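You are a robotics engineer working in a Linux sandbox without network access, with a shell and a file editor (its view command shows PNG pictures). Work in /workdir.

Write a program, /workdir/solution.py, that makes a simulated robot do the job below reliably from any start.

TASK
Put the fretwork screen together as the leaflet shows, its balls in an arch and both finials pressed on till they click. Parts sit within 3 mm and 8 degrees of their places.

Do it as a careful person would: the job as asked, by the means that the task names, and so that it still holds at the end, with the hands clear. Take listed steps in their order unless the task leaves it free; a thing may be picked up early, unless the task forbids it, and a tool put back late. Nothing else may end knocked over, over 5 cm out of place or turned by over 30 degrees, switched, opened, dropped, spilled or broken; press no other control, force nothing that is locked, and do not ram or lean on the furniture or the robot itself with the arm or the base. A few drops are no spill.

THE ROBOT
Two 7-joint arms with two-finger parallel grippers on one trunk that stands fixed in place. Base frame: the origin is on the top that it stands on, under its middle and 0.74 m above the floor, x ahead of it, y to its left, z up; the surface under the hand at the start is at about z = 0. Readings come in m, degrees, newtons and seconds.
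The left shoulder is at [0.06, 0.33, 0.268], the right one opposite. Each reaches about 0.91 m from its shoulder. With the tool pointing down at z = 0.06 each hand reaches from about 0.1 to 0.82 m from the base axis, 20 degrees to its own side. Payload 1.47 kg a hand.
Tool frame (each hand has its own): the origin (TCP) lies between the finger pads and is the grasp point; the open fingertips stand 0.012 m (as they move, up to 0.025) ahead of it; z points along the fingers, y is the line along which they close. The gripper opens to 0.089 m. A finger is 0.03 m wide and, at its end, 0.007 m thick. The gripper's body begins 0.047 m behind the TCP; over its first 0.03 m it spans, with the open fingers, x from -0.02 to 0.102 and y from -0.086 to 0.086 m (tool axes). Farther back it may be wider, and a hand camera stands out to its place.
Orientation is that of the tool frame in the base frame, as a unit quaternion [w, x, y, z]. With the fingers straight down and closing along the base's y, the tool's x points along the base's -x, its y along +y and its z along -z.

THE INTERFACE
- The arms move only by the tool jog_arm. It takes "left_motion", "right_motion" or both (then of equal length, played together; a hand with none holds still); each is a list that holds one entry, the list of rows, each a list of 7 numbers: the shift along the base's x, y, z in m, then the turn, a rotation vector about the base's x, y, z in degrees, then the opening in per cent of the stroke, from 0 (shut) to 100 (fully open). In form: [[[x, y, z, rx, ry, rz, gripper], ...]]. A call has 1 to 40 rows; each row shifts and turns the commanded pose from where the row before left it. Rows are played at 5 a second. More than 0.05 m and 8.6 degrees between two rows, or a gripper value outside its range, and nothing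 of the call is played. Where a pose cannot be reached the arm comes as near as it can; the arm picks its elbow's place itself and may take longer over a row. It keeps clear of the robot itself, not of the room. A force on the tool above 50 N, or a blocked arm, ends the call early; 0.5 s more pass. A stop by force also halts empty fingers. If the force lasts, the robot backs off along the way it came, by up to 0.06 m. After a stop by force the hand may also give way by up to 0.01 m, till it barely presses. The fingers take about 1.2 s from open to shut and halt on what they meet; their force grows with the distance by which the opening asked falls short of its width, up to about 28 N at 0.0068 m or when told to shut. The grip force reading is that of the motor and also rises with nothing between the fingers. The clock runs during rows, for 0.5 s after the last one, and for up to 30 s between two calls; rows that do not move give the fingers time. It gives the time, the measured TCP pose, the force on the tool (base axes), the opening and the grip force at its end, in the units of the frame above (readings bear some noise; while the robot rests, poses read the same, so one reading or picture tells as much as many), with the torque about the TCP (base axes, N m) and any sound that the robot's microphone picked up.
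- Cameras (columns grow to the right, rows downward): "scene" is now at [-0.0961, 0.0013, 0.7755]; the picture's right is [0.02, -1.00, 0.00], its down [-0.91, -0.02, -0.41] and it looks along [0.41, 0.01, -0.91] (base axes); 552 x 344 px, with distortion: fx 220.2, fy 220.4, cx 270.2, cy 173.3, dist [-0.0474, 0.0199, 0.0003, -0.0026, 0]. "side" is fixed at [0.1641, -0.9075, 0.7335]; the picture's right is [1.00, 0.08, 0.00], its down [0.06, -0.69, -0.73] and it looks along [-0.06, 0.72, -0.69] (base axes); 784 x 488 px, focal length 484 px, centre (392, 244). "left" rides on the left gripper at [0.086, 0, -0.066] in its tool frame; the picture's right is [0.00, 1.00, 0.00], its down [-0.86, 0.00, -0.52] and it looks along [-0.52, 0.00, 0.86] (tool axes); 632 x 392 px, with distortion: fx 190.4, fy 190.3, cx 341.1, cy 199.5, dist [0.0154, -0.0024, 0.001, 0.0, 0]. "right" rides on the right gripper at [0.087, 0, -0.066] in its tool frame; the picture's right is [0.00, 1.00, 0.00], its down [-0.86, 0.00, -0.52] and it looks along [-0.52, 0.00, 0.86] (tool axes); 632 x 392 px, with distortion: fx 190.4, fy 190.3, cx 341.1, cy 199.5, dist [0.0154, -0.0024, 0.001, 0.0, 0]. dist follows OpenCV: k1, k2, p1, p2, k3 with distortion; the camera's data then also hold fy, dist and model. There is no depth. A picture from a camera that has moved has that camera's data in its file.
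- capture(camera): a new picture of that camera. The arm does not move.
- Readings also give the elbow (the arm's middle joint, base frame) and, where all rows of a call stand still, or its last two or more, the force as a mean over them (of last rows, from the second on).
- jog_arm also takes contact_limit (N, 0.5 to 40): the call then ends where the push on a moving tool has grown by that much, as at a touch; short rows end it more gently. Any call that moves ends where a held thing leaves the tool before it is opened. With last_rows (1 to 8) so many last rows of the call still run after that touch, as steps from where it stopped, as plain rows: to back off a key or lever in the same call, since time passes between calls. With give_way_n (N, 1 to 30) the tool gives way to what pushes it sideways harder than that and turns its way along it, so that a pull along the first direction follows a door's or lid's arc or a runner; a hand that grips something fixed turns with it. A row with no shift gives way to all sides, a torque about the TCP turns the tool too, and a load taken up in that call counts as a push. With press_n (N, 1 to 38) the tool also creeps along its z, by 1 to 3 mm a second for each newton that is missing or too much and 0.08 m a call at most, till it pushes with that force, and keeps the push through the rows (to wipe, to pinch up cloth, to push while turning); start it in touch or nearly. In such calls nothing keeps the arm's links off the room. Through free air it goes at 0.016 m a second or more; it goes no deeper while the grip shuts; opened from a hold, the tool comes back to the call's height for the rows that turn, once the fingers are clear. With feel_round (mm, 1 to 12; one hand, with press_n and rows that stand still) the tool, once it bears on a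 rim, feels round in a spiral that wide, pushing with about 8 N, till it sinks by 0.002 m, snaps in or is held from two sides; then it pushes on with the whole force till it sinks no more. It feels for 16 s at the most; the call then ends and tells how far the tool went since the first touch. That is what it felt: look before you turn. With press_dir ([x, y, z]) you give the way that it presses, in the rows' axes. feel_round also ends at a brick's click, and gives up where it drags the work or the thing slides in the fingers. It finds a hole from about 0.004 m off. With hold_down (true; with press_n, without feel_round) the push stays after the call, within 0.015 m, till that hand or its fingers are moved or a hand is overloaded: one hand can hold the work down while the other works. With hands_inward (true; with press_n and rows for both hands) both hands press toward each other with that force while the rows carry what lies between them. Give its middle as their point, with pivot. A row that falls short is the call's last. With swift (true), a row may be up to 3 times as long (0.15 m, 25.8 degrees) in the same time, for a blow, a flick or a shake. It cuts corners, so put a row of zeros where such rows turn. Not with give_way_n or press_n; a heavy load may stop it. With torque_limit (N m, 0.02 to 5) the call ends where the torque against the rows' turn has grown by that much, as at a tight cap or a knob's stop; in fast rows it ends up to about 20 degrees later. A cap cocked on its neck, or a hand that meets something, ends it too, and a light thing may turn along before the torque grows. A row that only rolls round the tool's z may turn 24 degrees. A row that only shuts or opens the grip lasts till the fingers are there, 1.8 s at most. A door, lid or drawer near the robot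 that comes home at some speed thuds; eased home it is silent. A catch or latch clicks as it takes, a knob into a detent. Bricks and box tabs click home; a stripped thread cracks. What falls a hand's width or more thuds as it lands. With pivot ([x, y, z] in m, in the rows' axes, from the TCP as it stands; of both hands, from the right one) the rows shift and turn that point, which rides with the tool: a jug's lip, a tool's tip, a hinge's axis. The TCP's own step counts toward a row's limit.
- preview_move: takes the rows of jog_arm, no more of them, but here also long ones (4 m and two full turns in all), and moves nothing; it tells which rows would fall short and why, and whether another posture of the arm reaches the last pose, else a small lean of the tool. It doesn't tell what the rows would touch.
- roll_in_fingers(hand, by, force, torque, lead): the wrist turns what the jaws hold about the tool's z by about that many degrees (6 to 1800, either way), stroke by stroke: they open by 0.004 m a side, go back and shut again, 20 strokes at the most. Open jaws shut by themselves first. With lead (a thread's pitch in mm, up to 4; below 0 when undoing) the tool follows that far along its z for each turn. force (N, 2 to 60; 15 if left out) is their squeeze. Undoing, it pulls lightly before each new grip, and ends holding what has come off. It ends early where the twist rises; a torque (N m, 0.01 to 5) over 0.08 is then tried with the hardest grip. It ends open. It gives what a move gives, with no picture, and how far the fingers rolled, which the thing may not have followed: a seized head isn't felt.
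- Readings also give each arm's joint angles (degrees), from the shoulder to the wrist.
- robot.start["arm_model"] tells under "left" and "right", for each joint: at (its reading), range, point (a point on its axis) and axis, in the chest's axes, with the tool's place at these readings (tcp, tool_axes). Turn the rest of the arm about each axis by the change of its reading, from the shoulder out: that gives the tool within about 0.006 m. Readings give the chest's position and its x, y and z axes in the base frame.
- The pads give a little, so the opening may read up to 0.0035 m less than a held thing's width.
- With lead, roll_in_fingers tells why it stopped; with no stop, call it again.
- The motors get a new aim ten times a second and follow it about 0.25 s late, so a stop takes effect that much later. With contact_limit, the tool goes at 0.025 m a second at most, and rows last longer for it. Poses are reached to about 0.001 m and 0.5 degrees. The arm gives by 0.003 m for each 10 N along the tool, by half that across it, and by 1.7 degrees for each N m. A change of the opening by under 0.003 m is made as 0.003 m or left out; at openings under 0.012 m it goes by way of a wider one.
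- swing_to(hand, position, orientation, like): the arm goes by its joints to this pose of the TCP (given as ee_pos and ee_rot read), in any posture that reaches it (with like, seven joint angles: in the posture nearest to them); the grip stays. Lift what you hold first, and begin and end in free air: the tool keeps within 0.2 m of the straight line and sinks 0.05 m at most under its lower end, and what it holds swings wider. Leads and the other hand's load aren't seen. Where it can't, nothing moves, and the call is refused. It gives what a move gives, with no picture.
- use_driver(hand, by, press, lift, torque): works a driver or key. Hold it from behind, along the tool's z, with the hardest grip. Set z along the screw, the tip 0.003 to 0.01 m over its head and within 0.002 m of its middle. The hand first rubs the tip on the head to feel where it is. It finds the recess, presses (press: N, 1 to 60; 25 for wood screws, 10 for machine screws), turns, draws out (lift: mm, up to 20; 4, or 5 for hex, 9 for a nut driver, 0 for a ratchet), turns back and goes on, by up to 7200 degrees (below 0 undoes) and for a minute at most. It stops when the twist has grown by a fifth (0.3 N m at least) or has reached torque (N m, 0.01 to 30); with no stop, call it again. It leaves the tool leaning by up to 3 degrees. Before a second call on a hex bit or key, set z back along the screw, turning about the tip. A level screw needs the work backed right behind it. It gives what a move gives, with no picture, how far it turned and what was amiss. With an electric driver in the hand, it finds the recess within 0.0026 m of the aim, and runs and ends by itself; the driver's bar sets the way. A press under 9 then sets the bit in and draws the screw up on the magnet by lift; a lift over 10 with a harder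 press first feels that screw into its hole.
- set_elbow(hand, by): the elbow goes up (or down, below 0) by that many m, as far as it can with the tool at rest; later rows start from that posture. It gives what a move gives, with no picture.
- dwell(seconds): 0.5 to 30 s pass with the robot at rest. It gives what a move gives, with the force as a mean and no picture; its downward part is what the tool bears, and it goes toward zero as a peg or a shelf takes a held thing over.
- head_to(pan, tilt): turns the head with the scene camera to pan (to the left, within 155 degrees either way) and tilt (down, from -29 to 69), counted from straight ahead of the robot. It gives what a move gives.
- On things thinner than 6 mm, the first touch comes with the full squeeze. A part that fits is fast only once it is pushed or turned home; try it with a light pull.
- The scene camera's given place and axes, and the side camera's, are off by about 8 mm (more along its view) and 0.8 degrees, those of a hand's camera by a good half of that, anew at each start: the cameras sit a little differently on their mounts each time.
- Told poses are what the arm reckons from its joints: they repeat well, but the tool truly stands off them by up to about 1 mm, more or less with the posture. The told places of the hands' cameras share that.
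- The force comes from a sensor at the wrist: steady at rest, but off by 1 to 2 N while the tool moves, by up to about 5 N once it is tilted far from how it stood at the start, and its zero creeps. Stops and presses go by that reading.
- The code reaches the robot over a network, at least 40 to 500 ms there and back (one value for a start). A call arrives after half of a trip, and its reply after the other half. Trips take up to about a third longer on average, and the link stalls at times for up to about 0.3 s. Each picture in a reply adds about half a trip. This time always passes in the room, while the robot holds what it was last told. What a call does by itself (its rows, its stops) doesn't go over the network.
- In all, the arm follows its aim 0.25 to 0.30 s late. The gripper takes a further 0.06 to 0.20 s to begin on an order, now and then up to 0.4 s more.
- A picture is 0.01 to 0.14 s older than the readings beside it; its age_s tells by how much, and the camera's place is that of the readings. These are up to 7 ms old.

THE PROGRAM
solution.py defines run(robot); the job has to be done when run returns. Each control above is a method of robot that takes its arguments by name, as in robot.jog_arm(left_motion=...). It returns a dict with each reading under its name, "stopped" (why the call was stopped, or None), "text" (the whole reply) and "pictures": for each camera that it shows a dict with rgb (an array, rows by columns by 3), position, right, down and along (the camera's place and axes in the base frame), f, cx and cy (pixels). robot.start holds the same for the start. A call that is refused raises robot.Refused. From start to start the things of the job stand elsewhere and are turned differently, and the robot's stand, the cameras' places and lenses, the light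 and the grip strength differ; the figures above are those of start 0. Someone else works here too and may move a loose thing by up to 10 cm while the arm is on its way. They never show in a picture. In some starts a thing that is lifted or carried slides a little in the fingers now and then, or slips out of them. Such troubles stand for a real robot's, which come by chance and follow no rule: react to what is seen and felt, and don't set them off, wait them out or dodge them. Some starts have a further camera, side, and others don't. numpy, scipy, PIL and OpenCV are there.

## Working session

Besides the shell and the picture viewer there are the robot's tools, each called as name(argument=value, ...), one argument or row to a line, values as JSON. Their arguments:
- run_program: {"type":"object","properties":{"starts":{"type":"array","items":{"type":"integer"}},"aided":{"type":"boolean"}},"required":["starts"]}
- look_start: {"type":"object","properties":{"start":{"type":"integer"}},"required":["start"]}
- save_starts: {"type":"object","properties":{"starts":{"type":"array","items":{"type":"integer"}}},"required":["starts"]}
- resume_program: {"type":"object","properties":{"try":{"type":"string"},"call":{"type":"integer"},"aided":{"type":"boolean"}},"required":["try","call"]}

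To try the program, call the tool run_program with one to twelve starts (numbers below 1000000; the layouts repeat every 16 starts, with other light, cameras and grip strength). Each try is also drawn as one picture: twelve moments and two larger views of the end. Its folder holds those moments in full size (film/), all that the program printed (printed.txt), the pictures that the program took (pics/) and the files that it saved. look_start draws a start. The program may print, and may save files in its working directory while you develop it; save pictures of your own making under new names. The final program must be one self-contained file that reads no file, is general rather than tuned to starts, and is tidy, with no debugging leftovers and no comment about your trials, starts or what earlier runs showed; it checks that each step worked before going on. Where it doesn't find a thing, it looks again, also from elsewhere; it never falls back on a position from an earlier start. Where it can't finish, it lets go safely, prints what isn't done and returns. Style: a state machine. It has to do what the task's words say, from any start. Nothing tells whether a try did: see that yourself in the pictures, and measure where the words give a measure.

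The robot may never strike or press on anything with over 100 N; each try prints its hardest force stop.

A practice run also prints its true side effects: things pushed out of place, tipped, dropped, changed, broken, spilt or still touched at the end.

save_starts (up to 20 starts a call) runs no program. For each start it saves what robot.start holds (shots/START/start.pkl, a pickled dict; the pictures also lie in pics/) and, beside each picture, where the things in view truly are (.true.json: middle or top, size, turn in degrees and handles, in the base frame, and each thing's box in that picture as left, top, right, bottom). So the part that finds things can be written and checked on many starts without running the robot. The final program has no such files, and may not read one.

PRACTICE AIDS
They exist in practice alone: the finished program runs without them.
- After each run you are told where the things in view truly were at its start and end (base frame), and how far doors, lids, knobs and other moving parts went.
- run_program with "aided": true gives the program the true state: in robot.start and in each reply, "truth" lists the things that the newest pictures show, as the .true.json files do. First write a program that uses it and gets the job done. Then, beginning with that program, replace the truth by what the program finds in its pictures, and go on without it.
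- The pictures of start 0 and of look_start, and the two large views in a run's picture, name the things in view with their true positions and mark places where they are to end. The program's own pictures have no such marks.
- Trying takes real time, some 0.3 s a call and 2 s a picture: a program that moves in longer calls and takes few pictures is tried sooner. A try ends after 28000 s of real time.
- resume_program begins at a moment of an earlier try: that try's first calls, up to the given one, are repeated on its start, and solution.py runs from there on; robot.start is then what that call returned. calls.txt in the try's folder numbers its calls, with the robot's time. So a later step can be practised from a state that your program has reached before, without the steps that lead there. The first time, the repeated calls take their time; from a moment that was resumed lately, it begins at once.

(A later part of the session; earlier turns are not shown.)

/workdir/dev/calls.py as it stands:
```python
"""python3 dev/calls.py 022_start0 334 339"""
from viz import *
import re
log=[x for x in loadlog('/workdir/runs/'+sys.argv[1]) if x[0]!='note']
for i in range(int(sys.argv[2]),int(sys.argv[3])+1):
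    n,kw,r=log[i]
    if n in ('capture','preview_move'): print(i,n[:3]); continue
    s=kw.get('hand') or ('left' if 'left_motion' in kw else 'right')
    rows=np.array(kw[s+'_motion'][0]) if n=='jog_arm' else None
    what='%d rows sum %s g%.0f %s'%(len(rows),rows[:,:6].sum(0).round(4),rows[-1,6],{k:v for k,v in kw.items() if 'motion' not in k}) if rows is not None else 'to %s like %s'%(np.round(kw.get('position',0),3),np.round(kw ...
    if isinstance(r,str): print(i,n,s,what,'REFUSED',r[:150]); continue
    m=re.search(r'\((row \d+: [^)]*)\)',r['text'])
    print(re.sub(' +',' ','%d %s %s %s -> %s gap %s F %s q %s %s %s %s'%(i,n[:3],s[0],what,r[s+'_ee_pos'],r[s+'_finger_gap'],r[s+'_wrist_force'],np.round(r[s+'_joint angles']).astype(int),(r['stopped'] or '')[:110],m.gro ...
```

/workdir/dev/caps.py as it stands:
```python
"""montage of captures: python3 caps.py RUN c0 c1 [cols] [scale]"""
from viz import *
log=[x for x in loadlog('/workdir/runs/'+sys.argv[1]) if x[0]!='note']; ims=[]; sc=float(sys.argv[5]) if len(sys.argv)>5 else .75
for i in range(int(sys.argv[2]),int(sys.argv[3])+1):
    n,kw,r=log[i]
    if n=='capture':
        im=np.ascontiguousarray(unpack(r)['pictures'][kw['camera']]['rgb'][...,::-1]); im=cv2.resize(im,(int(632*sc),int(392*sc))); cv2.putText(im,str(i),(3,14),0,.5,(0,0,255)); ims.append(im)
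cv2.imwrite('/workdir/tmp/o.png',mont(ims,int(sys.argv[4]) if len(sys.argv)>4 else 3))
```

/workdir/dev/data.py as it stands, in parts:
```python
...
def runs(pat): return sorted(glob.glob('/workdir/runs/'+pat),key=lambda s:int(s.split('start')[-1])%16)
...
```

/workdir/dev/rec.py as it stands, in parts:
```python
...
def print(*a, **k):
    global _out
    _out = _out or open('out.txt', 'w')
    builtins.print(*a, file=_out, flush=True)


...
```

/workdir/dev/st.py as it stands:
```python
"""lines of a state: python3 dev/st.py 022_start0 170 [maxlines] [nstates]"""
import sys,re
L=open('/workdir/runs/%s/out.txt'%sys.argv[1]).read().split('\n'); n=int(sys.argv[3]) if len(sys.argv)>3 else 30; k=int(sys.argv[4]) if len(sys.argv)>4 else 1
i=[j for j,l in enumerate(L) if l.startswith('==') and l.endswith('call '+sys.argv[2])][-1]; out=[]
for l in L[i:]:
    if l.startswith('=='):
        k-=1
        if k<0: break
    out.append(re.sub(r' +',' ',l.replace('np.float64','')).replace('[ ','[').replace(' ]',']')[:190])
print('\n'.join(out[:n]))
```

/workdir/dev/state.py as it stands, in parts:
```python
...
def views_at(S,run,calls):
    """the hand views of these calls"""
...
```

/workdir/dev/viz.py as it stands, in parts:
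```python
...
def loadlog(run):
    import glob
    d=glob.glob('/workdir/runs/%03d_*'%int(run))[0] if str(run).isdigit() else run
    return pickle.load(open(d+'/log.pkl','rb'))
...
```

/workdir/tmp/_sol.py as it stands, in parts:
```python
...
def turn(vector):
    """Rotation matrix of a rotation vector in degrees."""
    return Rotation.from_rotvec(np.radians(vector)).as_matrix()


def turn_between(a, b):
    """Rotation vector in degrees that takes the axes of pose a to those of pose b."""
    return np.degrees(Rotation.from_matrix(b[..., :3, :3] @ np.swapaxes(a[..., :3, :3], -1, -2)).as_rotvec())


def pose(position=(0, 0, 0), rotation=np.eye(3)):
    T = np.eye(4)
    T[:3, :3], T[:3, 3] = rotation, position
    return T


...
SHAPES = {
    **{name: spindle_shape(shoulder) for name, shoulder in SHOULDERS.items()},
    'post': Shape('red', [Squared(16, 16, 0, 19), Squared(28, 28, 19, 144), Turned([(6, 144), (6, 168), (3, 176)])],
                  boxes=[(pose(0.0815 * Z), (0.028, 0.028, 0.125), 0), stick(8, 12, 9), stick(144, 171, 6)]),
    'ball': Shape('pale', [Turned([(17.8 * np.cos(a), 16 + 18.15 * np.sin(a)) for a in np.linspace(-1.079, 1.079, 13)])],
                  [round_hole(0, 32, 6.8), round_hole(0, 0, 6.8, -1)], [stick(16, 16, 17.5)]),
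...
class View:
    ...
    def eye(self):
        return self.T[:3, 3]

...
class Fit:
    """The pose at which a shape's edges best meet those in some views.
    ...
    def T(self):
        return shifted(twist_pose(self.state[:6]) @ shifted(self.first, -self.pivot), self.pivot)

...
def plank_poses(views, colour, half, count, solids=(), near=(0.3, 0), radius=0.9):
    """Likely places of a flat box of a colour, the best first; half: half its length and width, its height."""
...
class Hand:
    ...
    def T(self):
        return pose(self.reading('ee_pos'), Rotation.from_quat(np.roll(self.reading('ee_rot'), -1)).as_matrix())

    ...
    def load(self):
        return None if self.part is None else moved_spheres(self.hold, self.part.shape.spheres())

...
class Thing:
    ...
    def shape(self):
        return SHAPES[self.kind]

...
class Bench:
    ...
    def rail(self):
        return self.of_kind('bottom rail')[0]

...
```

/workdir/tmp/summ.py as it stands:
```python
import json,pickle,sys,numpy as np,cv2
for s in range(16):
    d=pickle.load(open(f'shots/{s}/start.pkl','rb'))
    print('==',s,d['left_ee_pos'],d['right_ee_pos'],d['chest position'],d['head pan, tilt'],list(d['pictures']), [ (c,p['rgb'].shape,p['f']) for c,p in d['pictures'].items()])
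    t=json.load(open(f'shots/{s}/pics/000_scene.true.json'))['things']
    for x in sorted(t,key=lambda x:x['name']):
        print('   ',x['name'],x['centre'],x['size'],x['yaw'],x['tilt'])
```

run_program(
  starts=[3,13,16,18,20,22,39,25,24,31],
  aided=true,
)

```text
start 3: the program ran to its end; ended at 1091 s after 726 calls; force stops 0; side effects: none; picture: runs/029_start3/film.png
truly, at the start (base frame, m): low spindle middle [0.185, 0.254, 0.086], turned -83.0 degrees; maple ball middle [0.122, -0.249, 0.016], turned -165.0 degrees; middle spindle middle [0.171, 0.374, 0.086], turned -83.0 degrees; maple ball middle [0.246, -0.493, 0.028], turned 59.0 degrees; high spindle middle [0.192, 0.195, 0.086], turned -83.0 degrees; maple ball middle [0.256, -0.324, 0.028], turned -31.0 degrees; middle spindle middle [0.178, 0.314, 0.086], turned -83.0 degrees; maple ball middle [0.328, -0.436, 0.016], turned 79.0 degrees; low spindle middle [0.256, 0.293, 0.086], turned -83.0 degrees; maple ball middle [0.242, -0.577, 0.016], turned -156.0 degrees; end post middle [0.247, 0.367, 0.095], turned -83.0 degrees; end post middle [0.264, 0.219, 0.095], turned -83.0 degrees; top rail middle [0.26, -0.038, 0.009], turned -95.0 degrees; acorn finial middle [0.114, -0.416, 0.012], turned 86.0 degrees; acorn finial middle [0.13, -0.522, 0.012], turned 110.0 degrees; bottom rail middle [0.19, -0.05, 0.013], turned -90.0 degrees
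truly, at the end (base frame, m): low spindle middle [0.191, -0.15, 0.086], turned -57.0 degrees; maple ball middle [0.19, -0.05, 0.12], turned 72.0 degrees; middle spindle middle [0.191, 0.0, 0.086], turned -81.0 degrees; maple ball middle [0.191, 0.05, 0.068], turned 135.0 degrees; high spindle middle [0.191, -0.05, 0.086], turned -54.0 degrees; maple ball middle [0.19, 0.0, 0.094], turned 59.0 degrees; middle spindle middle [0.191, -0.1, 0.086], turned -26.0 degrees; maple ball middle [0.19, -0.1, 0.094], turned 126.0 degrees; low spindle middle [0.191, 0.05, 0.086], turned -115.0 degrees; maple ball middle [0.191, -0.151, 0.068], turned -42.0 degrees; end post middle [0.191, 0.105, 0.095], turned -90.0 degrees; end post middle [0.191, -0.205, 0.095], turned -1.0 degrees; top rail middle [0.191, -0.05, 0.16], turned -90.0 degrees; acorn finial middle [0.191, -0.205, 0.189], turned 114.0 degrees; acorn finial middle [0.191, 0.105, 0.189], turned -11.0 degrees

start 13: the program ran to its end; ended at 1113 s after 670 calls; force stops 0; side effects: none; picture: runs/029_start13/film.png
truly, at the start (base frame, m): low spindle middle [0.277, 0.154, 0.086], turned -80.0 degrees; maple ball middle [0.126, -0.192, 0.016], turned 133.0 degrees; middle spindle middle [0.255, 0.272, 0.086], turned -80.0 degrees; maple ball middle [0.111, -0.619, 0.016], turned 24.0 degrees; high spindle middle [0.287, 0.095, 0.086], turned -80.0 degrees; maple ball middle [0.343, -0.555, 0.016], turned 158.0 degrees; middle spindle middle [0.266, 0.213, 0.086], turned -80.0 degrees; maple ball middle [0.188, -0.583, 0.028], turned 0.0 degrees; low spindle middle [0.345, 0.197, 0.086], turned -80.0 degrees; maple ball middle [0.246, -0.415, 0.028], turned 55.0 degrees; end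 post middle [0.331, 0.271, 0.095], turned -80.0 degrees; end post middle [0.358, 0.123, 0.095], turned -80.0 degrees; top rail middle [0.257, -0.159, 0.009], turned -90.0 degrees; acorn finial middle [0.349, -0.323, 0.012], turned -82.0 degrees; acorn finial middle [0.106, -0.474, 0.012], turned -144.0 degrees; drying block middle [0.308, 0.19, 0.013], turned -80.0 degrees
truly, at the end (base frame, m): low spindle middle [0.19, -0.05, 0.086], turned -66.0 degrees; maple ball middle [0.19, -0.151, 0.12], turned 99.0 degrees; middle spindle middle [0.19, -0.1, 0.086], turned -125.0 degrees; maple ball middle [0.191, -0.251, 0.068], turned 80.0 degrees; high spindle middle [0.19, -0.15, 0.086], turned -80.0 degrees; maple ball middle [0.191, -0.2, 0.094], turned -96.0 degrees; middle spindle middle [0.191, -0.2, 0.086], turned -4.0 degrees; maple ball middle [0.191, -0.051, 0.068], turned 3.0 degrees; low spindle middle [0.191, -0.25, 0.086], turned 27.0 degrees; maple ball middle [0.19, -0.101, 0.094], turned 43.0 degrees; end post middle [0.191, 0.005, 0.095], turned -180.0 degrees; end post middle [0.191, -0.306, 0.095], turned -90.0 degrees; top rail middle [0.191, -0.15, 0.16], turned -90.0 degrees; acorn finial middle [0.191, 0.005, 0.189], turned 13.0 degrees; acorn finial middle [0.191, -0.306, 0.189], turned -48.0 degrees

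start 16: the program ran to its end; ended at 1100 s after 669 calls; force stops 0; side effects: none; picture: runs/029_start16/film.png
truly, at the start (base frame, m): low spindle middle [0.205, 0.377, 0.086], turned -82.0 degrees; maple ball middle [0.11, -0.024, 0.016], turned -161.0 degrees; middle spindle middle [0.189, 0.496, 0.086], turned -82.0 degrees; maple ball middle [0.128, -0.219, 0.016], turned -135.0 degrees; high spindle middle [0.213, 0.317, 0.086], turned -82.0 degrees; maple ball middle [0.219, -0.42, 0.028], turned -123.0 degrees; middle spindle middle [0.197, 0.436, 0.086], turned -82.0 degrees; maple ball middle [0.36, -0.559, 0.017], turned -100.0 degrees; low spindle middle [0.276, 0.416, 0.086], turned -82.0 degrees; maple ball middle [0.132, -0.528, 0.016], turned 92.0 degrees; end post middle [0.266, 0.491, 0.095], turned -82.0 degrees; end post middle [0.285, 0.342, 0.095], turned -82.0 degrees; top rail middle [0.327, -0.015, 0.009], turned 85.0 degrees; acorn finial middle [0.242, -0.533, 0.012], turned 28.0 degrees; acorn finial middle [0.323, -0.312, 0.012], turned 139.0 degrees; leaflet middle [0.484, -0.329, 0.133], turned -89.0 degrees
truly, at the end (base frame, m): low spindle middle [0.19, -0.1, 0.086], turned -98.0 degrees; maple ball middle [0.19, 0.05, 0.094], turned -114.0 degrees; middle spindle middle [0.19, 0.049, 0.086], turned 126.0 degrees; maple ball middle [0.19, -0.05, 0.094], turned -163.0 degrees; high spindle middle [0.19, 0.0, 0.086], turned -66.0 degrees; maple ball middle [0.19, 0.1, 0.068], turned -40.0 degrees; middle spindle middle [0.19, -0.05, 0.086], turned -169.0 degrees; maple ball middle [0.19, -0.001, 0.12], turned -61.0 degrees; low spindle middle [0.19, 0.1, 0.086], turned -143.0 degrees; maple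 ball middle [0.19, -0.1, 0.068], turned -119.0 degrees; end post middle [0.191, -0.155, 0.095], turned 180.0 degrees; end post middle [0.19, 0.155, 0.095], turned -90.0 degrees; top rail middle [0.191, -0.001, 0.16], turned 90.0 degrees; acorn finial middle [0.191, -0.156, 0.189], turned -63.0 degrees; acorn finial middle [0.19, 0.155, 0.189], turned -17.0 degrees

start 18: the program ran to its end; ended at 1200 s after 748 calls; force stops 0; side effects: none; picture: runs/029_start18/film.png
truly, at the start (base frame, m): low spindle middle [0.176, 0.177, 0.086], turned -89.0 degrees; maple ball middle [0.163, -0.69, 0.016], turned -172.0 degrees; middle spindle middle [0.174, 0.297, 0.086], turned -89.0 degrees; maple ball middle [0.278, -0.544, 0.028], turned -159.0 degrees; high spindle middle [0.176, 0.117, 0.086], turned -89.0 degrees; maple ball middle [0.324, -0.636, 0.016], turned -2.0 degrees; middle spindle middle [0.175, 0.237, 0.086], turned -89.0 degrees; maple ball middle [0.329, -0.431, 0.016], turned -46.0 degrees; low spindle middle [0.25, 0.208, 0.086], turned -89.0 degrees; maple ball middle [0.119, -0.481, 0.016], turned -176.0 degrees; end post middle [0.25, 0.283, 0.095], turned -89.0 degrees; end post middle [0.251, 0.133, 0.095], turned -89.0 degrees; top rail middle [0.296, -0.132, 0.009], turned -89.0 degrees; acorn finial middle [0.232, -0.415, 0.024], turned 37.0 degrees; acorn finial middle [0.116, -0.574, 0.012], turned 104.0 degrees; bottom rail middle [0.19, -0.15, 0.013], turned -90.0 degrees
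truly, at the end (base frame, m): low spindle middle [0.191, -0.251, 0.086], turned -13.0 degrees; maple ball middle [0.191, -0.25, 0.068], turned -165.0 degrees; middle spindle middle [0.191, -0.1, 0.086], turned -89.0 degrees; maple ball middle [0.191, -0.201, 0.094], turned -144.0 degrees; high spindle middle [0.191, -0.15, 0.086], turned -58.0 degrees; maple ball middle [0.19, -0.05, 0.068], turned 104.0 degrees; middle spindle middle [0.19, -0.201, 0.086], turned -58.0 degrees; maple ball middle [0.191, -0.15, 0.12], turned -29.0 degrees; low spindle middle [0.19, -0.05, 0.086], turned -133.0 degrees; maple ball middle [0.191, -0.1, 0.094], turned -77.0 degrees; end post middle [0.191, 0.004, 0.095], turned -90.0 degrees; end post middle [0.191, -0.305, 0.095], turned -89.0 degrees; top rail middle [0.19, -0.15, 0.16], turned -90.0 degrees; acorn finial middle [0.191, 0.004, 0.189], turned -12.0 degrees; acorn finial middle [0.191, -0.305, 0.189], turned -46.0 degrees

start 20: the program ran to its end; ended at 816 s after 536 calls; force stops 0; side effects: none; picture: runs/029_start20/film.png
truly, at the start (base frame, m): low spindle middle [0.225, 0.213, 0.086], turned -80.0 degrees; maple ball middle [0.265, -0.266, 0.017], turned -39.0 degrees; middle spindle middle [0.204, 0.331, 0.086], turned -80.0 degrees; maple ball middle [0.114, -0.495, 0.016], turned -162.0 degrees; high spindle middle [0.235, 0.154, 0.086], turned -80.0 degrees; maple ball middle [0.139, -0.591, 0.016], turned 80.0 degrees; middle spindle middle [0.214, 0.272, 0.086], turned -80.0 degrees; maple ball middle [0.205, -0.676, 0.016], turned -5.0 degrees; low spindle middle [0.293, 0.255, 0.086], turned -80.0 degrees; maple ball middle [0.219, -0.438, 0.028], turned -153.0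 degrees; end post middle [0.28, 0.329, 0.095], turned -80.0 degrees; end post middle [0.306, 0.181, 0.095], turned -80.0 degrees; top rail middle [0.356, -0.122, 0.009], turned 90.0 degrees; acorn finial middle [0.279, -0.146, 0.012], turned -177.0 degrees; acorn finial middle [0.343, -0.416, 0.012], turned -144.0 degrees; peg board middle [0.234, -0.496, 0.011], turned -93.0 degrees
truly, at the end (base frame, m): low spindle middle [0.19, -0.25, 0.086], turned -68.0 degrees; maple ball middle [0.19, -0.151, 0.12], turned -94.0 degrees; middle spindle middle [0.19, -0.1, 0.086], turned -34.0 degrees; maple ball middle [0.19, -0.2, 0.094], turned -34.0 degrees; high spindle middle [0.19, -0.15, 0.086], turned -92.0 degrees; maple ball middle [0.19, -0.05, 0.068], turned 162.0 degrees; middle spindle middle [0.19, -0.2, 0.086], turned 38.0 degrees; maple ball middle [0.19, -0.25, 0.068], turned 35.0 degrees; low spindle middle [0.19, -0.05, 0.086], turned -124.0 degrees; maple ball middle [0.191, -0.1, 0.094], turned -89.0 degrees; end post middle [0.19, 0.005, 0.095], turned 180.0 degrees; end post middle [0.19, -0.305, 0.095], turned -90.0 degrees; top rail middle [0.19, -0.15, 0.16], turned 90.0 degrees; acorn finial middle [0.19, 0.005, 0.189], turned -57.0 degrees; acorn finial middle [0.19, -0.305, 0.189], turned -45.0 degrees

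start 22: the program ran to its end; ended at 857 s after 540 calls; force stops 0; side effects: none; picture: runs/029_start22/film.png
truly, at the start (base frame, m): low spindle middle [0.177, 0.183, 0.086], turned -84.0 degrees; maple ball middle [0.275, -0.178, 0.016], turned -65.0 degrees; middle spindle middle [0.165, 0.302, 0.086], turned -84.0 degrees; maple ball middle [0.247, -0.559, 0.028], turned 13.0 degrees; high spindle middle [0.183, 0.123, 0.086], turned -84.0 degrees; maple ball middle [0.122, -0.502, 0.016], turned -43.0 degrees; middle spindle middle [0.171, 0.243, 0.086], turned -84.0 degrees; maple ball middle [0.198, -0.736, 0.017], turned -1.0 degrees; low spindle middle [0.249, 0.22, 0.086], turned -84.0 degrees; maple ball middle [0.145, -0.651, 0.016], turned -31.0 degrees; end post middle [0.241, 0.295, 0.095], turned -84.0 degrees; end post middle [0.256, 0.146, 0.095], turned -84.0 degrees; top rail middle [0.481, 0.059, 0.009], turned -86.0 degrees; acorn finial middle [0.145, -0.583, 0.02], turned 158.0 degrees; acorn finial middle [0.351, -0.471, 0.012], turned 15.0 degrees; bottom rail middle [0.19, -0.15, 0.013], turned -90.0 degrees
truly, at the end (base frame, m): low spindle middle [0.19, -0.251, 0.086], turned 19.0 degrees; maple ball middle [0.19, -0.101, 0.094], turned -68.0 degrees; middle spindle middle [0.191, -0.101, 0.086], turned -84.0 degrees; maple ball middle [0.191, -0.05, 0.068], turned -8.0 degrees; high spindle middle [0.19, -0.151, 0.086], turned -158.0 degrees; maple ball middle [0.191, -0.2, 0.094], turned 3.0 degrees; middle spindle middle [0.191, -0.201, 0.086], turned -9.0 degrees; maple ball middle [0.19, -0.151, 0.12], turned -123.0 degrees; low spindle middle [0.191, -0.051, 0.086], turned -71.0 degrees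; maple ball middle [0.19, -0.251, 0.068], turned 47.0 degrees; end post middle [0.191, 0.004, 0.095], turned -90.0 degrees; end post middle [0.191, -0.306, 0.095], turned 0.0 degrees; top rail middle [0.191, -0.151, 0.16], turned -90.0 degrees; acorn finial middle [0.191, -0.306, 0.189], turned -95.0 degrees; acorn finial middle [0.191, 0.004, 0.189], turned 11.0 degrees

start 39: the program ran to its end; ended at 1171 s after 611 calls; force stops 0; side effects: none; picture: runs/029_start39/film.png
truly, at the start (base frame, m): low spindle middle [0.175, 0.511, 0.086], turned -113.0 degrees; maple ball middle [0.353, 0.185, 0.016], turned 118.0 degrees; middle spindle middle [0.222, 0.621, 0.086], turned -113.0 degrees; maple ball middle [0.356, -0.207, 0.016], turned 162.0 degrees; high spindle middle [0.152, 0.455, 0.086], turned -113.0 degrees; maple ball middle [0.326, -0.263, 0.016], turned 13.0 degrees; middle spindle middle [0.199, 0.566, 0.086], turned -113.0 degrees; maple ball middle [0.256, -0.382, 0.016], turned 141.0 degrees; low spindle middle [0.256, 0.509, 0.086], turned -113.0 degrees; maple ball middle [0.272, -0.302, 0.028], turned -9.0 degrees; end post middle [0.285, 0.578, 0.095], turned -113.0 degrees; end post middle [0.226, 0.44, 0.095], turned -113.0 degrees; top rail middle [0.275, 0.147, 0.009], turned -83.0 degrees; acorn finial middle [0.117, 0.023, 0.012], turned -79.0 degrees; acorn finial middle [0.125, -0.112, 0.012], turned 76.0 degrees; leaflet middle [0.494, -0.1, 0.133], turned -87.0 degrees
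truly, at the end (base frame, m): low spindle middle [0.19, 0.05, 0.086], turned 78.0 degrees; maple ball middle [0.189, 0.149, 0.12], turned -91.0 degrees; middle spindle middle [0.19, 0.2, 0.086], turned 97.0 degrees; maple ball middle [0.19, 0.199, 0.094], turned -109.0 degrees; high spindle middle [0.19, 0.149, 0.086], turned 82.0 degrees; maple ball middle [0.19, 0.099, 0.094], turned 104.0 degrees; middle spindle middle [0.19, 0.1, 0.086], turned 96.0 degrees; maple ball middle [0.19, 0.05, 0.068], turned 76.0 degrees; low spindle middle [0.19, 0.25, 0.086], turned 82.0 degrees; maple ball middle [0.189, 0.25, 0.068], turned 161.0 degrees; end post middle [0.19, 0.305, 0.095], turned -90.0 degrees; end post middle [0.19, -0.005, 0.095], turned 91.0 degrees; top rail middle [0.19, 0.15, 0.16], turned -90.0 degrees; acorn finial middle [0.19, 0.305, 0.189], turned 12.0 degrees; acorn finial middle [0.19, -0.006, 0.189], turned -35.0 degrees

start 25: the program ran to its end; ended at 1057 s after 537 calls; force stops 0; side effects: none; picture: runs/029_start25/film.png
truly, at the start (base frame, m): low spindle middle [0.316, 0.265, 0.086], turned -105.0 degrees; maple ball middle [0.197, -0.577, 0.028], turned -174.0 degrees; middle spindle middle [0.348, 0.381, 0.086], turned -105.0 degrees; maple ball middle [0.262, -0.434, 0.028], turned -113.0 degrees; high spindle middle [0.301, 0.207, 0.086], turned -105.0 degrees; maple ball middle [0.336, -0.563, 0.016], turned -117.0 degrees; middle spindle middle [0.332, 0.323, 0.086], turned -105.0 degrees; maple ball middle [0.337, -0.475, 0.016], turned 34.0 degrees; low spindle middle [0.397, 0.274, 0.086], turned -105.0 degrees; maple ball middle [0.119, -0.574, 0.016], turned 170.0 degrees; end post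 middle [0.416, 0.347, 0.095], turned -105.0 degrees; end post middle [0.377, 0.202, 0.095], turned -105.0 degrees; top rail middle [0.307, -0.078, 0.009], turned -88.0 degrees; acorn finial middle [0.318, -0.316, 0.012], turned -36.0 degrees; acorn finial middle [0.22, -0.642, 0.012], turned 45.0 degrees; peg board middle [0.23, -0.46, 0.011], turned -90.0 degrees
truly, at the end (base frame, m): low spindle middle [0.191, -0.201, 0.086], turned 132.0 degrees; maple ball middle [0.19, -0.15, 0.094], turned -54.0 degrees; middle spindle middle [0.19, -0.051, 0.086], turned -135.0 degrees; maple ball middle [0.19, -0.1, 0.12], turned -174.0 degrees; high spindle middle [0.191, -0.101, 0.086], turned -152.0 degrees; maple ball middle [0.19, -0.2, 0.068], turned -70.0 degrees; middle spindle middle [0.191, -0.151, 0.086], turned -168.0 degrees; maple ball middle [0.19, -0.051, 0.094], turned 65.0 degrees; low spindle middle [0.19, -0.001, 0.086], turned -91.0 degrees; maple ball middle [0.19, 0.0, 0.068], turned -117.0 degrees; end post middle [0.191, 0.054, 0.095], turned -180.0 degrees; end post middle [0.191, -0.256, 0.095], turned -90.0 degrees; top rail middle [0.191, -0.1, 0.16], turned -90.0 degrees; acorn finial middle [0.191, 0.054, 0.189], turned -15.0 degrees; acorn finial middle [0.191, -0.255, 0.189], turned 78.0 degrees

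start 24: the program ran to its end; ended at 1153 s after 693 calls; force stops 0; side effects: none; picture: runs/029_start24/film.png
truly, at the start (base frame, m): low spindle middle [0.231, 0.421, 0.086], turned -63.0 degrees; maple ball middle [0.095, 0.075, 0.016], turned -137.0 degrees; middle spindle middle [0.177, 0.528, 0.086], turned -63.0 degrees; maple ball middle [0.234, -0.195, 0.028], turned 166.0 degrees; high spindle middle [0.258, 0.367, 0.086], turned -63.0 degrees; maple ball middle [0.168, -0.361, 0.017], turned -106.0 degrees; middle spindle middle [0.204, 0.474, 0.086], turned -63.0 degrees; maple ball middle [0.116, -0.249, 0.016], turned -89.0 degrees; low spindle middle [0.284, 0.481, 0.086], turned -63.0 degrees; maple ball middle [0.227, -0.489, 0.016], turned 139.0 degrees; end post middle [0.25, 0.548, 0.095], turned -63.0 degrees; end post middle [0.318, 0.415, 0.095], turned -63.0 degrees; top rail middle [0.426, 0.148, 0.009], turned 40.0 degrees; acorn finial middle [0.315, -0.411, 0.024], turned 103.0 degrees; acorn finial middle [0.097, -0.128, 0.012], turned -53.0 degrees; leaflet middle [0.486, -0.24, 0.133], turned -96.0 degrees
truly, at the end (base frame, m): low spindle middle [0.191, -0.05, 0.086], turned -140.0 degrees; maple ball middle [0.191, 0.0, 0.094], turned -63.0 degrees; middle spindle middle [0.191, 0.1, 0.086], turned 149.0 degrees; maple ball middle [0.191, 0.15, 0.068], turned 17.0 degrees; high spindle middle [0.191, 0.05, 0.086], turned -109.0 degrees; maple ball middle [0.191, 0.049, 0.12], turned 93.0 degrees; middle spindle middle [0.19, 0.0, 0.086], turned -134.0 degrees; maple ball middle [0.19, 0.099, 0.094], turned -35.0 degrees; low spindle middle [0.191, 0.15, 0.086], turned -82.0 degrees;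 maple ball middle [0.191, -0.05, 0.068], turned -173.0 degrees; end post middle [0.191, 0.205, 0.095], turned 0.0 degrees; end post middle [0.19, -0.105, 0.095], turned 180.0 degrees; top rail middle [0.19, 0.05, 0.16], turned 90.0 degrees; acorn finial middle [0.19, -0.105, 0.189], turned -72.0 degrees; acorn finial middle [0.191, 0.205, 0.189], turned -3.0 degrees

start 31: the program ran to its end; ended at 1045 s after 610 calls; force stops 0; side effects: none; picture: runs/029_start31/film.png
truly, at the start (base frame, m): low spindle middle [0.315, 0.475, 0.086], turned -83.0 degrees; maple ball middle [0.351, 0.158, 0.016], turned 178.0 degrees; middle spindle middle [0.299, 0.594, 0.086], turned -83.0 degrees; maple ball middle [0.341, -0.211, 0.016], turned 100.0 degrees; high spindle middle [0.323, 0.415, 0.086], turned -83.0 degrees; maple ball middle [0.091, -0.061, 0.016], turned -180.0 degrees; middle spindle middle [0.307, 0.534, 0.086], turned -83.0 degrees; maple ball middle [0.096, -0.232, 0.016], turned 86.0 degrees; low spindle middle [0.385, 0.514, 0.086], turned -83.0 degrees; maple ball middle [0.263, -0.354, 0.016], turned 165.0 degrees; end post middle [0.376, 0.588, 0.095], turned -83.0 degrees; end post middle [0.395, 0.44, 0.095], turned -83.0 degrees; top rail middle [0.279, 0.143, 0.009], turned -85.0 degrees; acorn finial middle [0.22, -0.281, 0.024], turned 76.0 degrees; acorn finial middle [0.093, -0.168, 0.012], turned 82.0 degrees; leaflet middle [0.506, -0.176, 0.133], turned -90.0 degrees
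truly, at the end (base frame, m): low spindle middle [0.191, 0.05, 0.086], turned -126.0 degrees; maple ball middle [0.191, 0.15, 0.12], turned -19.0 degrees; middle spindle middle [0.191, 0.2, 0.086], turned 129.0 degrees; maple ball middle [0.191, 0.1, 0.094], turned 55.0 degrees; high spindle middle [0.191, 0.15, 0.086], turned -127.0 degrees; maple ball middle [0.191, 0.2, 0.094], turned 118.0 degrees; middle spindle middle [0.191, 0.1, 0.086], turned -127.0 degrees; maple ball middle [0.19, 0.25, 0.068], turned -82.0 degrees; low spindle middle [0.191, 0.25, 0.086], turned 114.0 degrees; maple ball middle [0.19, 0.05, 0.068], turned -48.0 degrees; end post middle [0.191, 0.305, 0.095], turned -90.0 degrees; end post middle [0.191, -0.004, 0.095], turned -90.0 degrees; top rail middle [0.191, 0.15, 0.16], turned -90.0 degrees; acorn finial middle [0.191, -0.004, 0.189], turned 19.0 degrees; acorn finial middle [0.191, 0.305, 0.189], turned -11.0 degrees
```

```bash
cd /workdir/dev; cp -r ../src ../tmp/src_029; python3 summ.py '029_*' 40
```

```text
029_start16 ['The screen is together.'] end 1099.9 | put91 sea105 [255 left hand did not get through: stopped in row 2] sea258 sea310 [339 right hand cannot get there] [341 right hand cannot get there] [343 right hand cannot get there] put345 sea357 [462 right hand cannot get there] sea463 slid589 
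029_start18 ['The screen is together.'] end 1200.4 | [8 bottom rail is not clearly seen] [61 bottom rail is not clearly seen] [115 bottom rail is not clearly seen] [169 bottom rail is not clearly seen] sea293 [595 ball is no longer where it was] sea602 
029_start3 ['The screen is together.'] end 1090.9 | put92 sea105 put133 sea147 ref461x4 [482 top rail did not come up] sea494 [577 right hand cannot get there] sea578 [591 right hand cannot get there] sea593 [606 right hand cannot get there] sea613 sea632 put655 sea668 
029_start20 ['The screen is together.'] end 815.8 | sea78 [438 right arm was stopped: stopped (right hand): th] sea440 slid464 
029_start22 ['The screen is together.'] end 856.5 | RIM89 RIM130x2 slid510 
029_start39 ['The screen is together.'] end 1170.7 | put88 sea101 put123 slid123 sea136 RIM290 [482 left hand did not get through: stopped in row 8] sea485 
029_start24 ['The screen is together.'] end 1153.0 | put88 sea99 put125 sea138 [151 ball is no longer where it was] sea158 put183 sea196 ref409x2 [538 top rail is no longer where it was] sea545 [627 finial is no longer where it was] sea636 
029_start25 ['The screen is together.'] end 1056.8 | sea78 [289 right hand did not get through: stopped in row ] sea292 
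029_start13 ['The screen is together.'] end 1112.8 | put90 thud90 [90 right hand did not get through: stopped in row ] sea93 put114 sea127 [177 left hand did not get through: stopped in row 1] sea180 [352 fingers closed to 0.0000 m on ball] sea364 [500 top rail is no longer where it was] sea507 put595 sea608 ref646 
029_start31 ['The screen is together.'] end 1045.0 | put88 sea100 slid380 [452 right hand cannot get there] sea453 [467 right hand cannot get there] sea469 put493 sea506 
```

```bash
cd /workdir/dev; grep -n "calibrated\|left out" ../runs/029_start18/out.txt | cut -c1-150; grep -h "calibrated" ../runs/02[2-9]_*/out.txt | awk '{print $3}' | sort | tr '\n' ' '; python3 caps.py 029_start18 9 60 4 0.6
```

```text
6:   calibrated right q0.92 [ 0.1899 -0.1502  0.    ] 89.85
13:   calibrated left q0.33 [ 1.992e-01 -1.421e-01  1.000e-04] 89.45
18:   calibrated right q0.93 [ 0.19   -0.1504 -0.    ] 90.19
19:   calibrated left q0.34 [ 1.990e-01 -1.428e-01  1.000e-04] 89.46
24:   calibrated right q0.94 [ 0.1899 -0.1502 -0.    ] 90.31
25:   calibrated left q0.33 [ 0.1948 -0.1402  0.    ] 89.56
30:   calibrated right q0.94 [ 0.1898 -0.1502 -0.    ] 90.43
31:   calibrated left q0.34 [ 0.1925 -0.1432  0.    ] 89.88
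36:   calibrated right q0.93 [ 0.19   -0.1503  0.    ] 90.48
37:   calibrated left q0.91 [ 0.1888 -0.1512  0.    ] 90.23
q0.33 q0.33 q0.34 q0.34 q0.85 q0.89 q0.89 q0.89 q0.90 q0.90 q0.90 q0.90 q0.91 q0.91 q0.91 q0.91 q0.91 q0.91 q0.91 q0.91 q0.91 q0.92 q0.92 q0.92 q0.92 q0.92 q0.92 q0.92 q0.92 q0.92 q0.93 q0.93 q0.93 q0.93 q0.93 q0.93 q0.93 q0.93 q0.93 q0.93 q0.93 q0.93 q0.93 q0.93 q0.93 q0.93 q0.93 q0.93 q0.93 q0.93 q0.94 q0.94 q0.94 q0.94 q0.94 q0.94 q0.94 q0.94 q0.94 q0.94 q0.94 q0.95 q0.95 q0.95 q0.95 q0.95 q0.95 q0.95 q0.95 q0.95 q0.95 q0.95 q0.96 q0.96 q0.96 q0.96 q0.96 q0.96 q0.96 q0.97 q0.97 q0.97 q0.97 q0.97 
```

View /workdir/tmp/o.png

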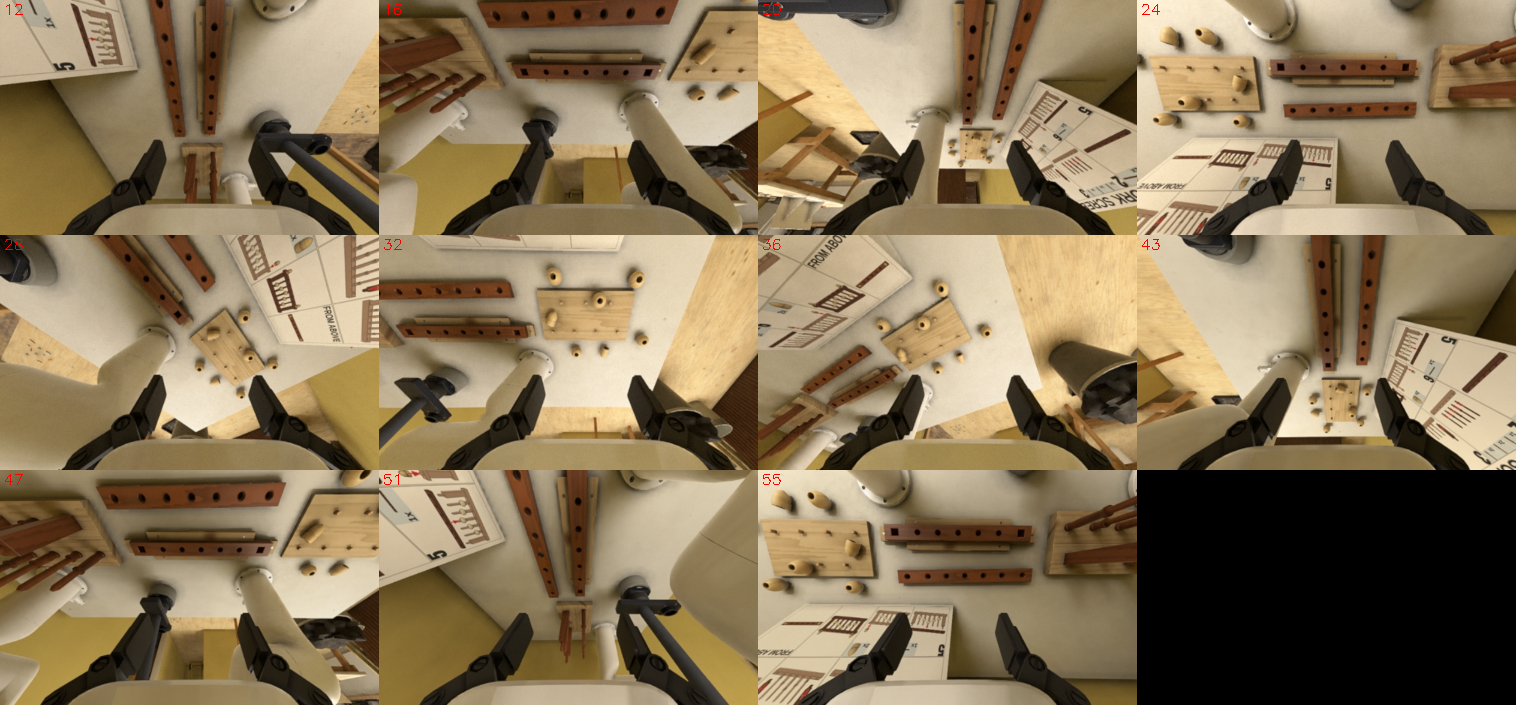

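```bash
cd /workdir/dev; cat > cal.py <<'EOF'
from state import *
S=build.load(); np.set_printoptions(suppress=True,linewidth=200)
for d in runs('02[2-9]_*'):
    log=loadlog(d); c={}
    for n,kw,r in log:
        if n=='note' and kw[0]=='correction': c[kw[1]]=kw[2]
    if len(c)==2 and d[-11:-8].strip('/') or 1:
        if len(c)==2: print(d[-11:],*[np.r_[1000*T[:3,3],S.turn_between(np.eye(4),T)].round(1) for T in c.values()]) if '029' in d else None
EOF
python3 cal.py
```

```text
029_start16 [ 3.7 -0.8  0.7  0.1  0.1 -0.2] [-3.1 -1.3  6.4 -0.5  0.  -0.6]
029_start18 [-4.3 -1.  -7.9 -0.5  0.5 -0.9] [ 9.1 -1.2 -6.4  0.2  0.7 -0.4]
/029_start3 [-3.6 -1.7  0.3 -0.2  0.2 -0.3] [ 5.6  0.3 -3.8 -0.1  0.4 -0. ]
029_start20 [ 1.6 -1.9 -5.   0.  -0.  -0.4] [-2.5 -3.6 -1.1 -0.3  0.5  0.1]
029_start22 [-0.3  2.5 -2.5  0.1  0.3 -0.1] [ 1.   3.   5.2 -0.4  0.1 -0.1]
029_start39 [ 2.5  1.6 -1.7 -0.1  0.4 -0.3] [ 1.7 -0.6 -0.4  0.2  0.2 -0. ]
029_start24 [ 0.8 -1.4  4.8  0.   0.1 -0.5] [-0.6  3.1 -0.  -0.2  0.4 -0.1]
029_start25 [-4.3 -5.8 -0.8  0.3  0.6  0.1] [ 1.2 -3.8 -2.7 -0.6 -0.1 -0.2]
029_start13 [-5.6 -1.1 -3.  -0.3  0.2  0.1] [-0.1  0.2  8.1 -0.2  0.  -0.3]
029_start31 [ 4.6 -4.7  1.9  0.1 -0.3 -0.4] [ 0.8  1.5  9.8 -0.  -0.1 -0.1]
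```

```bash
cd /workdir/dev; cat > cal2.py <<'EOF'
from state import *
import time,copy
S=build.load(); np.set_printoptions(suppress=True,linewidth=200); shape=S.SHAPES['bottom rail']
def variant(stages):
    def f(views,top):
        C=np.eye(4); T=S.plank_poses(views,'red',shape.high,1,near=top,radius=0.032)[0][1]
        for reach,wobble in stages:
            for v in views: v.T,v.wobble=v.told@C,np.array(wobble)
            fit=S.Fit(shape,T,views,(8,8,.3,.1,.1,3),reach,mount=(5,5,5,.6,.6,.6)); T,C=fit.T,C@fit.mount
        return fit.quality
    return f
V={'old':variant(((.012,(3,.3)),(.004,(.5,.1)))),
   'three':variant(((.02,(3,.3)),(.01,(1,.2)),(.004,(.5,.1)))),
   'stiff':variant(((.02,(.5,.1)),(.01,(.5,.1)),(.004,(.5,.1)))),
   'four':variant(((.02,(5,.5)),(.02,(.5,.1)),(.01,(1,.2)),(.004,(.5,.1))))}
exec(open('calv.py').read()) if os.path.exists('calv.py') else None
rng=np.random.default_rng(0); res={k:[] for k in V}; T0=time.time()
for d in runs('029_*')[:int(sys.argv[1])]:
    run=d.split('/')[-1]; log=loadlog(d); c={}; n=0; caps={'left':[],'right':[]}
    for name,kw,r in log[1:]:
        if name=='note':
            if kw[0]=='correction': c[kw[1]]=kw[2]
            if kw[0]=='bench': rail=[T for k,T,_ in kw[1] if k=='bottom rail'][0]; break
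            continue
        n+=1
        if name=='capture' and kw['camera'] in caps and len(caps[kw['camera']])<4: caps[kw['camera']].append(n)
    for side in caps:
        views=views_at(S,run,caps[side]); told=[v.told for v in views]; top=rail[:3,3]+shape.high*S.Z
        for k in range(4):
            E=np.eye(4) if k==0 else c[side]@S.pose(rng.normal(0,.006,3),S.turn(rng.normal(0,.6,3)))
            for name,f in V.items():
                for v,t in zip(views,told): v.told=t@E; v.T=v.told; v.wobble=np.array((5,.5))
                res[name].append(f(views,top+rng.normal(0,.004,3)*[1,1,0]))
for k,r in res.items(): print(k,'fail',int((np.array(r)<.7).sum()),'of',len(r),'low',np.sort(r)[:12].round(2))
print(time.time()-T0)
EOF
python3 cal2.py 10
```

```text
old fail 14 of 80 low [0.22 0.23 0.23 0.24 0.32 0.33 0.33 0.34 0.36 0.36 0.37 0.37]
three fail 5 of 80 low [0.28 0.32 0.32 0.33 0.37 0.89 0.89 0.89 0.89 0.91 0.91 0.91]
stiff fail 4 of 80 low [0.35 0.38 0.42 0.44 0.89 0.89 0.89 0.89 0.91 0.91 0.91 0.91]
four fail 4 of 80 low [0.19 0.31 0.38 0.44 0.89 0.89 0.89 0.89 0.91 0.91 0.91 0.92]
61.82131743431091
```

```bash
cd /workdir/dev; cat > calv.py <<'EOF'
def multi(views,top):
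    for guess in np.vstack([np.zeros(3),0.008*np.eye(3),-0.008*np.eye(3)]):
        C=S.pose(guess)
        for v in views: v.T=v.told@C
        T=S.plank_poses(views,'red',shape.high,1,near=top,radius=0.032)[0][1]
        for reach in (.02,.01,.004):
            for v in views: v.T,v.wobble=v.told@C,np.array((.5,.1))
            fit=S.Fit(shape,T,views,(8,8,.3,.1,.1,3),reach,mount=(5,5,5,.6,.6,.6)); T,C=fit.T,C@fit.mount
        if fit.quality>.7: break
    return fit.quality
V={'multi':multi}
EOF
python3 cal2.py 10; python3 st.py 029_start3 482 14 1 | cut -c1-200;  python3 calls.py 029_start3 482 494 | cut -c1-200
```

```text
multi fail 0 of 80 low [0.89 0.89 0.89 0.89 0.91 0.91 0.91 0.91 0.92 0.92 0.92 0.92]
23.40355157852173
== fetch ('top rail', 0.0) clock 725.0 cpu 88 call 482
 take top rail left lean 0 pinch (0.036, 0.009) at [0. 0. 0.018] cost 46 opening 0.058 z [0. -0. -1.] yaw 85 q [-51. -35. 88. 142. 48. 51. 86.]
 sight top rail q0.82 n200 moved [0.1 0. -0.] turned [-0. 0. 0.]
 ends [-0.001 -0.001]
 sight top rail q0.75 n383 moved [0.1 0.1 0.2] turned [-0. -0. -0.1]
 stopped: stopped in row 6 (left hand): the held thing left the tool; the commanded pose is now the measured one [0.3699 0.1007 0.0569] [0.5 0.7 -0.6]
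Setback: the top rail did not come up
482 swi r to [0.022 -0.322 1.052] like [-12. -47. 0. 55. 0. 50. 0.] -> [0.0221, -0.3225, 1.0521] gap 0.0496 F [1.0, 0.6, -2.3] q [-11 -47 0 54 -1 50 0] 
483 jog l 2 rows sum [0. 0. 0. 0. 0. 0.] g65 {} -> [0.0225, 0.3381, 1.0514] gap 0.058 F [1.4, 1.3, -1.4] q [13 -47 0 55 -1 50 0] 
484 swi l to [0.444 0.033 0.614] like [-26. -36. 42. 96. 25. 60. 44.] -> [0.4443, 0.0328, 0.6124] gap 0.058 F [0.2, 0.6, -1.2] q [-25 -36 42 97 23 59 45] 
485 swi l to [0.37 0.102 0.087] like [-51. -36. 87. 142. 48. 51. 85.] -> [0.3691, 0.102, 0.0869] gap 0.058 F [0.2, 0.8, -0.5] q [-51 -35 88 142 48 51 86] 
486 pre
487 jog l 1 rows sum [0. 0. 0. 0. 0. 0.] g65 {} -> [0.3692, 0.1019, 0.0872] gap 0.058 F [0.6, 0.7, -0.7] q [-51 -35 87 142 48 51 86] 
488 cap
489 jog l 15 rows sum [0.0006 -0.0003 -0.06 0.0964 -0.018 0.0386] g65 {'contact_limit': 5.0} -> [0.3703, 0.1015, 0.0273] gap 0.058 F [0.4, 0.7, -0.9] q [-65 -35 106 142 56 42 81] 
490 cap
491 jog l 2 rows sum [0. 0. 0. 0. 0. 0.] g0 {} -> [0.3703, 0.1015, 0.0275] gap 0.0361 F [0.3, 0.8, -0.3] q [-65 -35 106 142 56 42 81] 
492 jog l 8 rows sum [0. 0. 0.03 0. 0. 0. ] g0 {'contact_limit': 14.0} -> [0.3699, 0.1007, 0.0569] gap 0.0 F [0.5, 0.7, -0.6] q [-58 -34 97 142 51 46 84] stopped in row 6 (left hand): the held thing l
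493 jog l 2 rows sum [0. 0. 0. 0. 0. 0.] g65 {} -> [0.3698, 0.1009, 0.0567] gap 0.0577 F [0.5, 0.7, -0.9] q [-58 -34 97 142 51 46 84] 
494 jog l 5 rows sum [0.0001 -0.0001 0.0302 -0.0078 -0.162 -0.0768] g65 {} -> [0.3693, 0.1011, 0.0867] gap 0.0577 F [0.6, 0.8, -0.5] q [-51 -34 88 142 48 50 86] 
```

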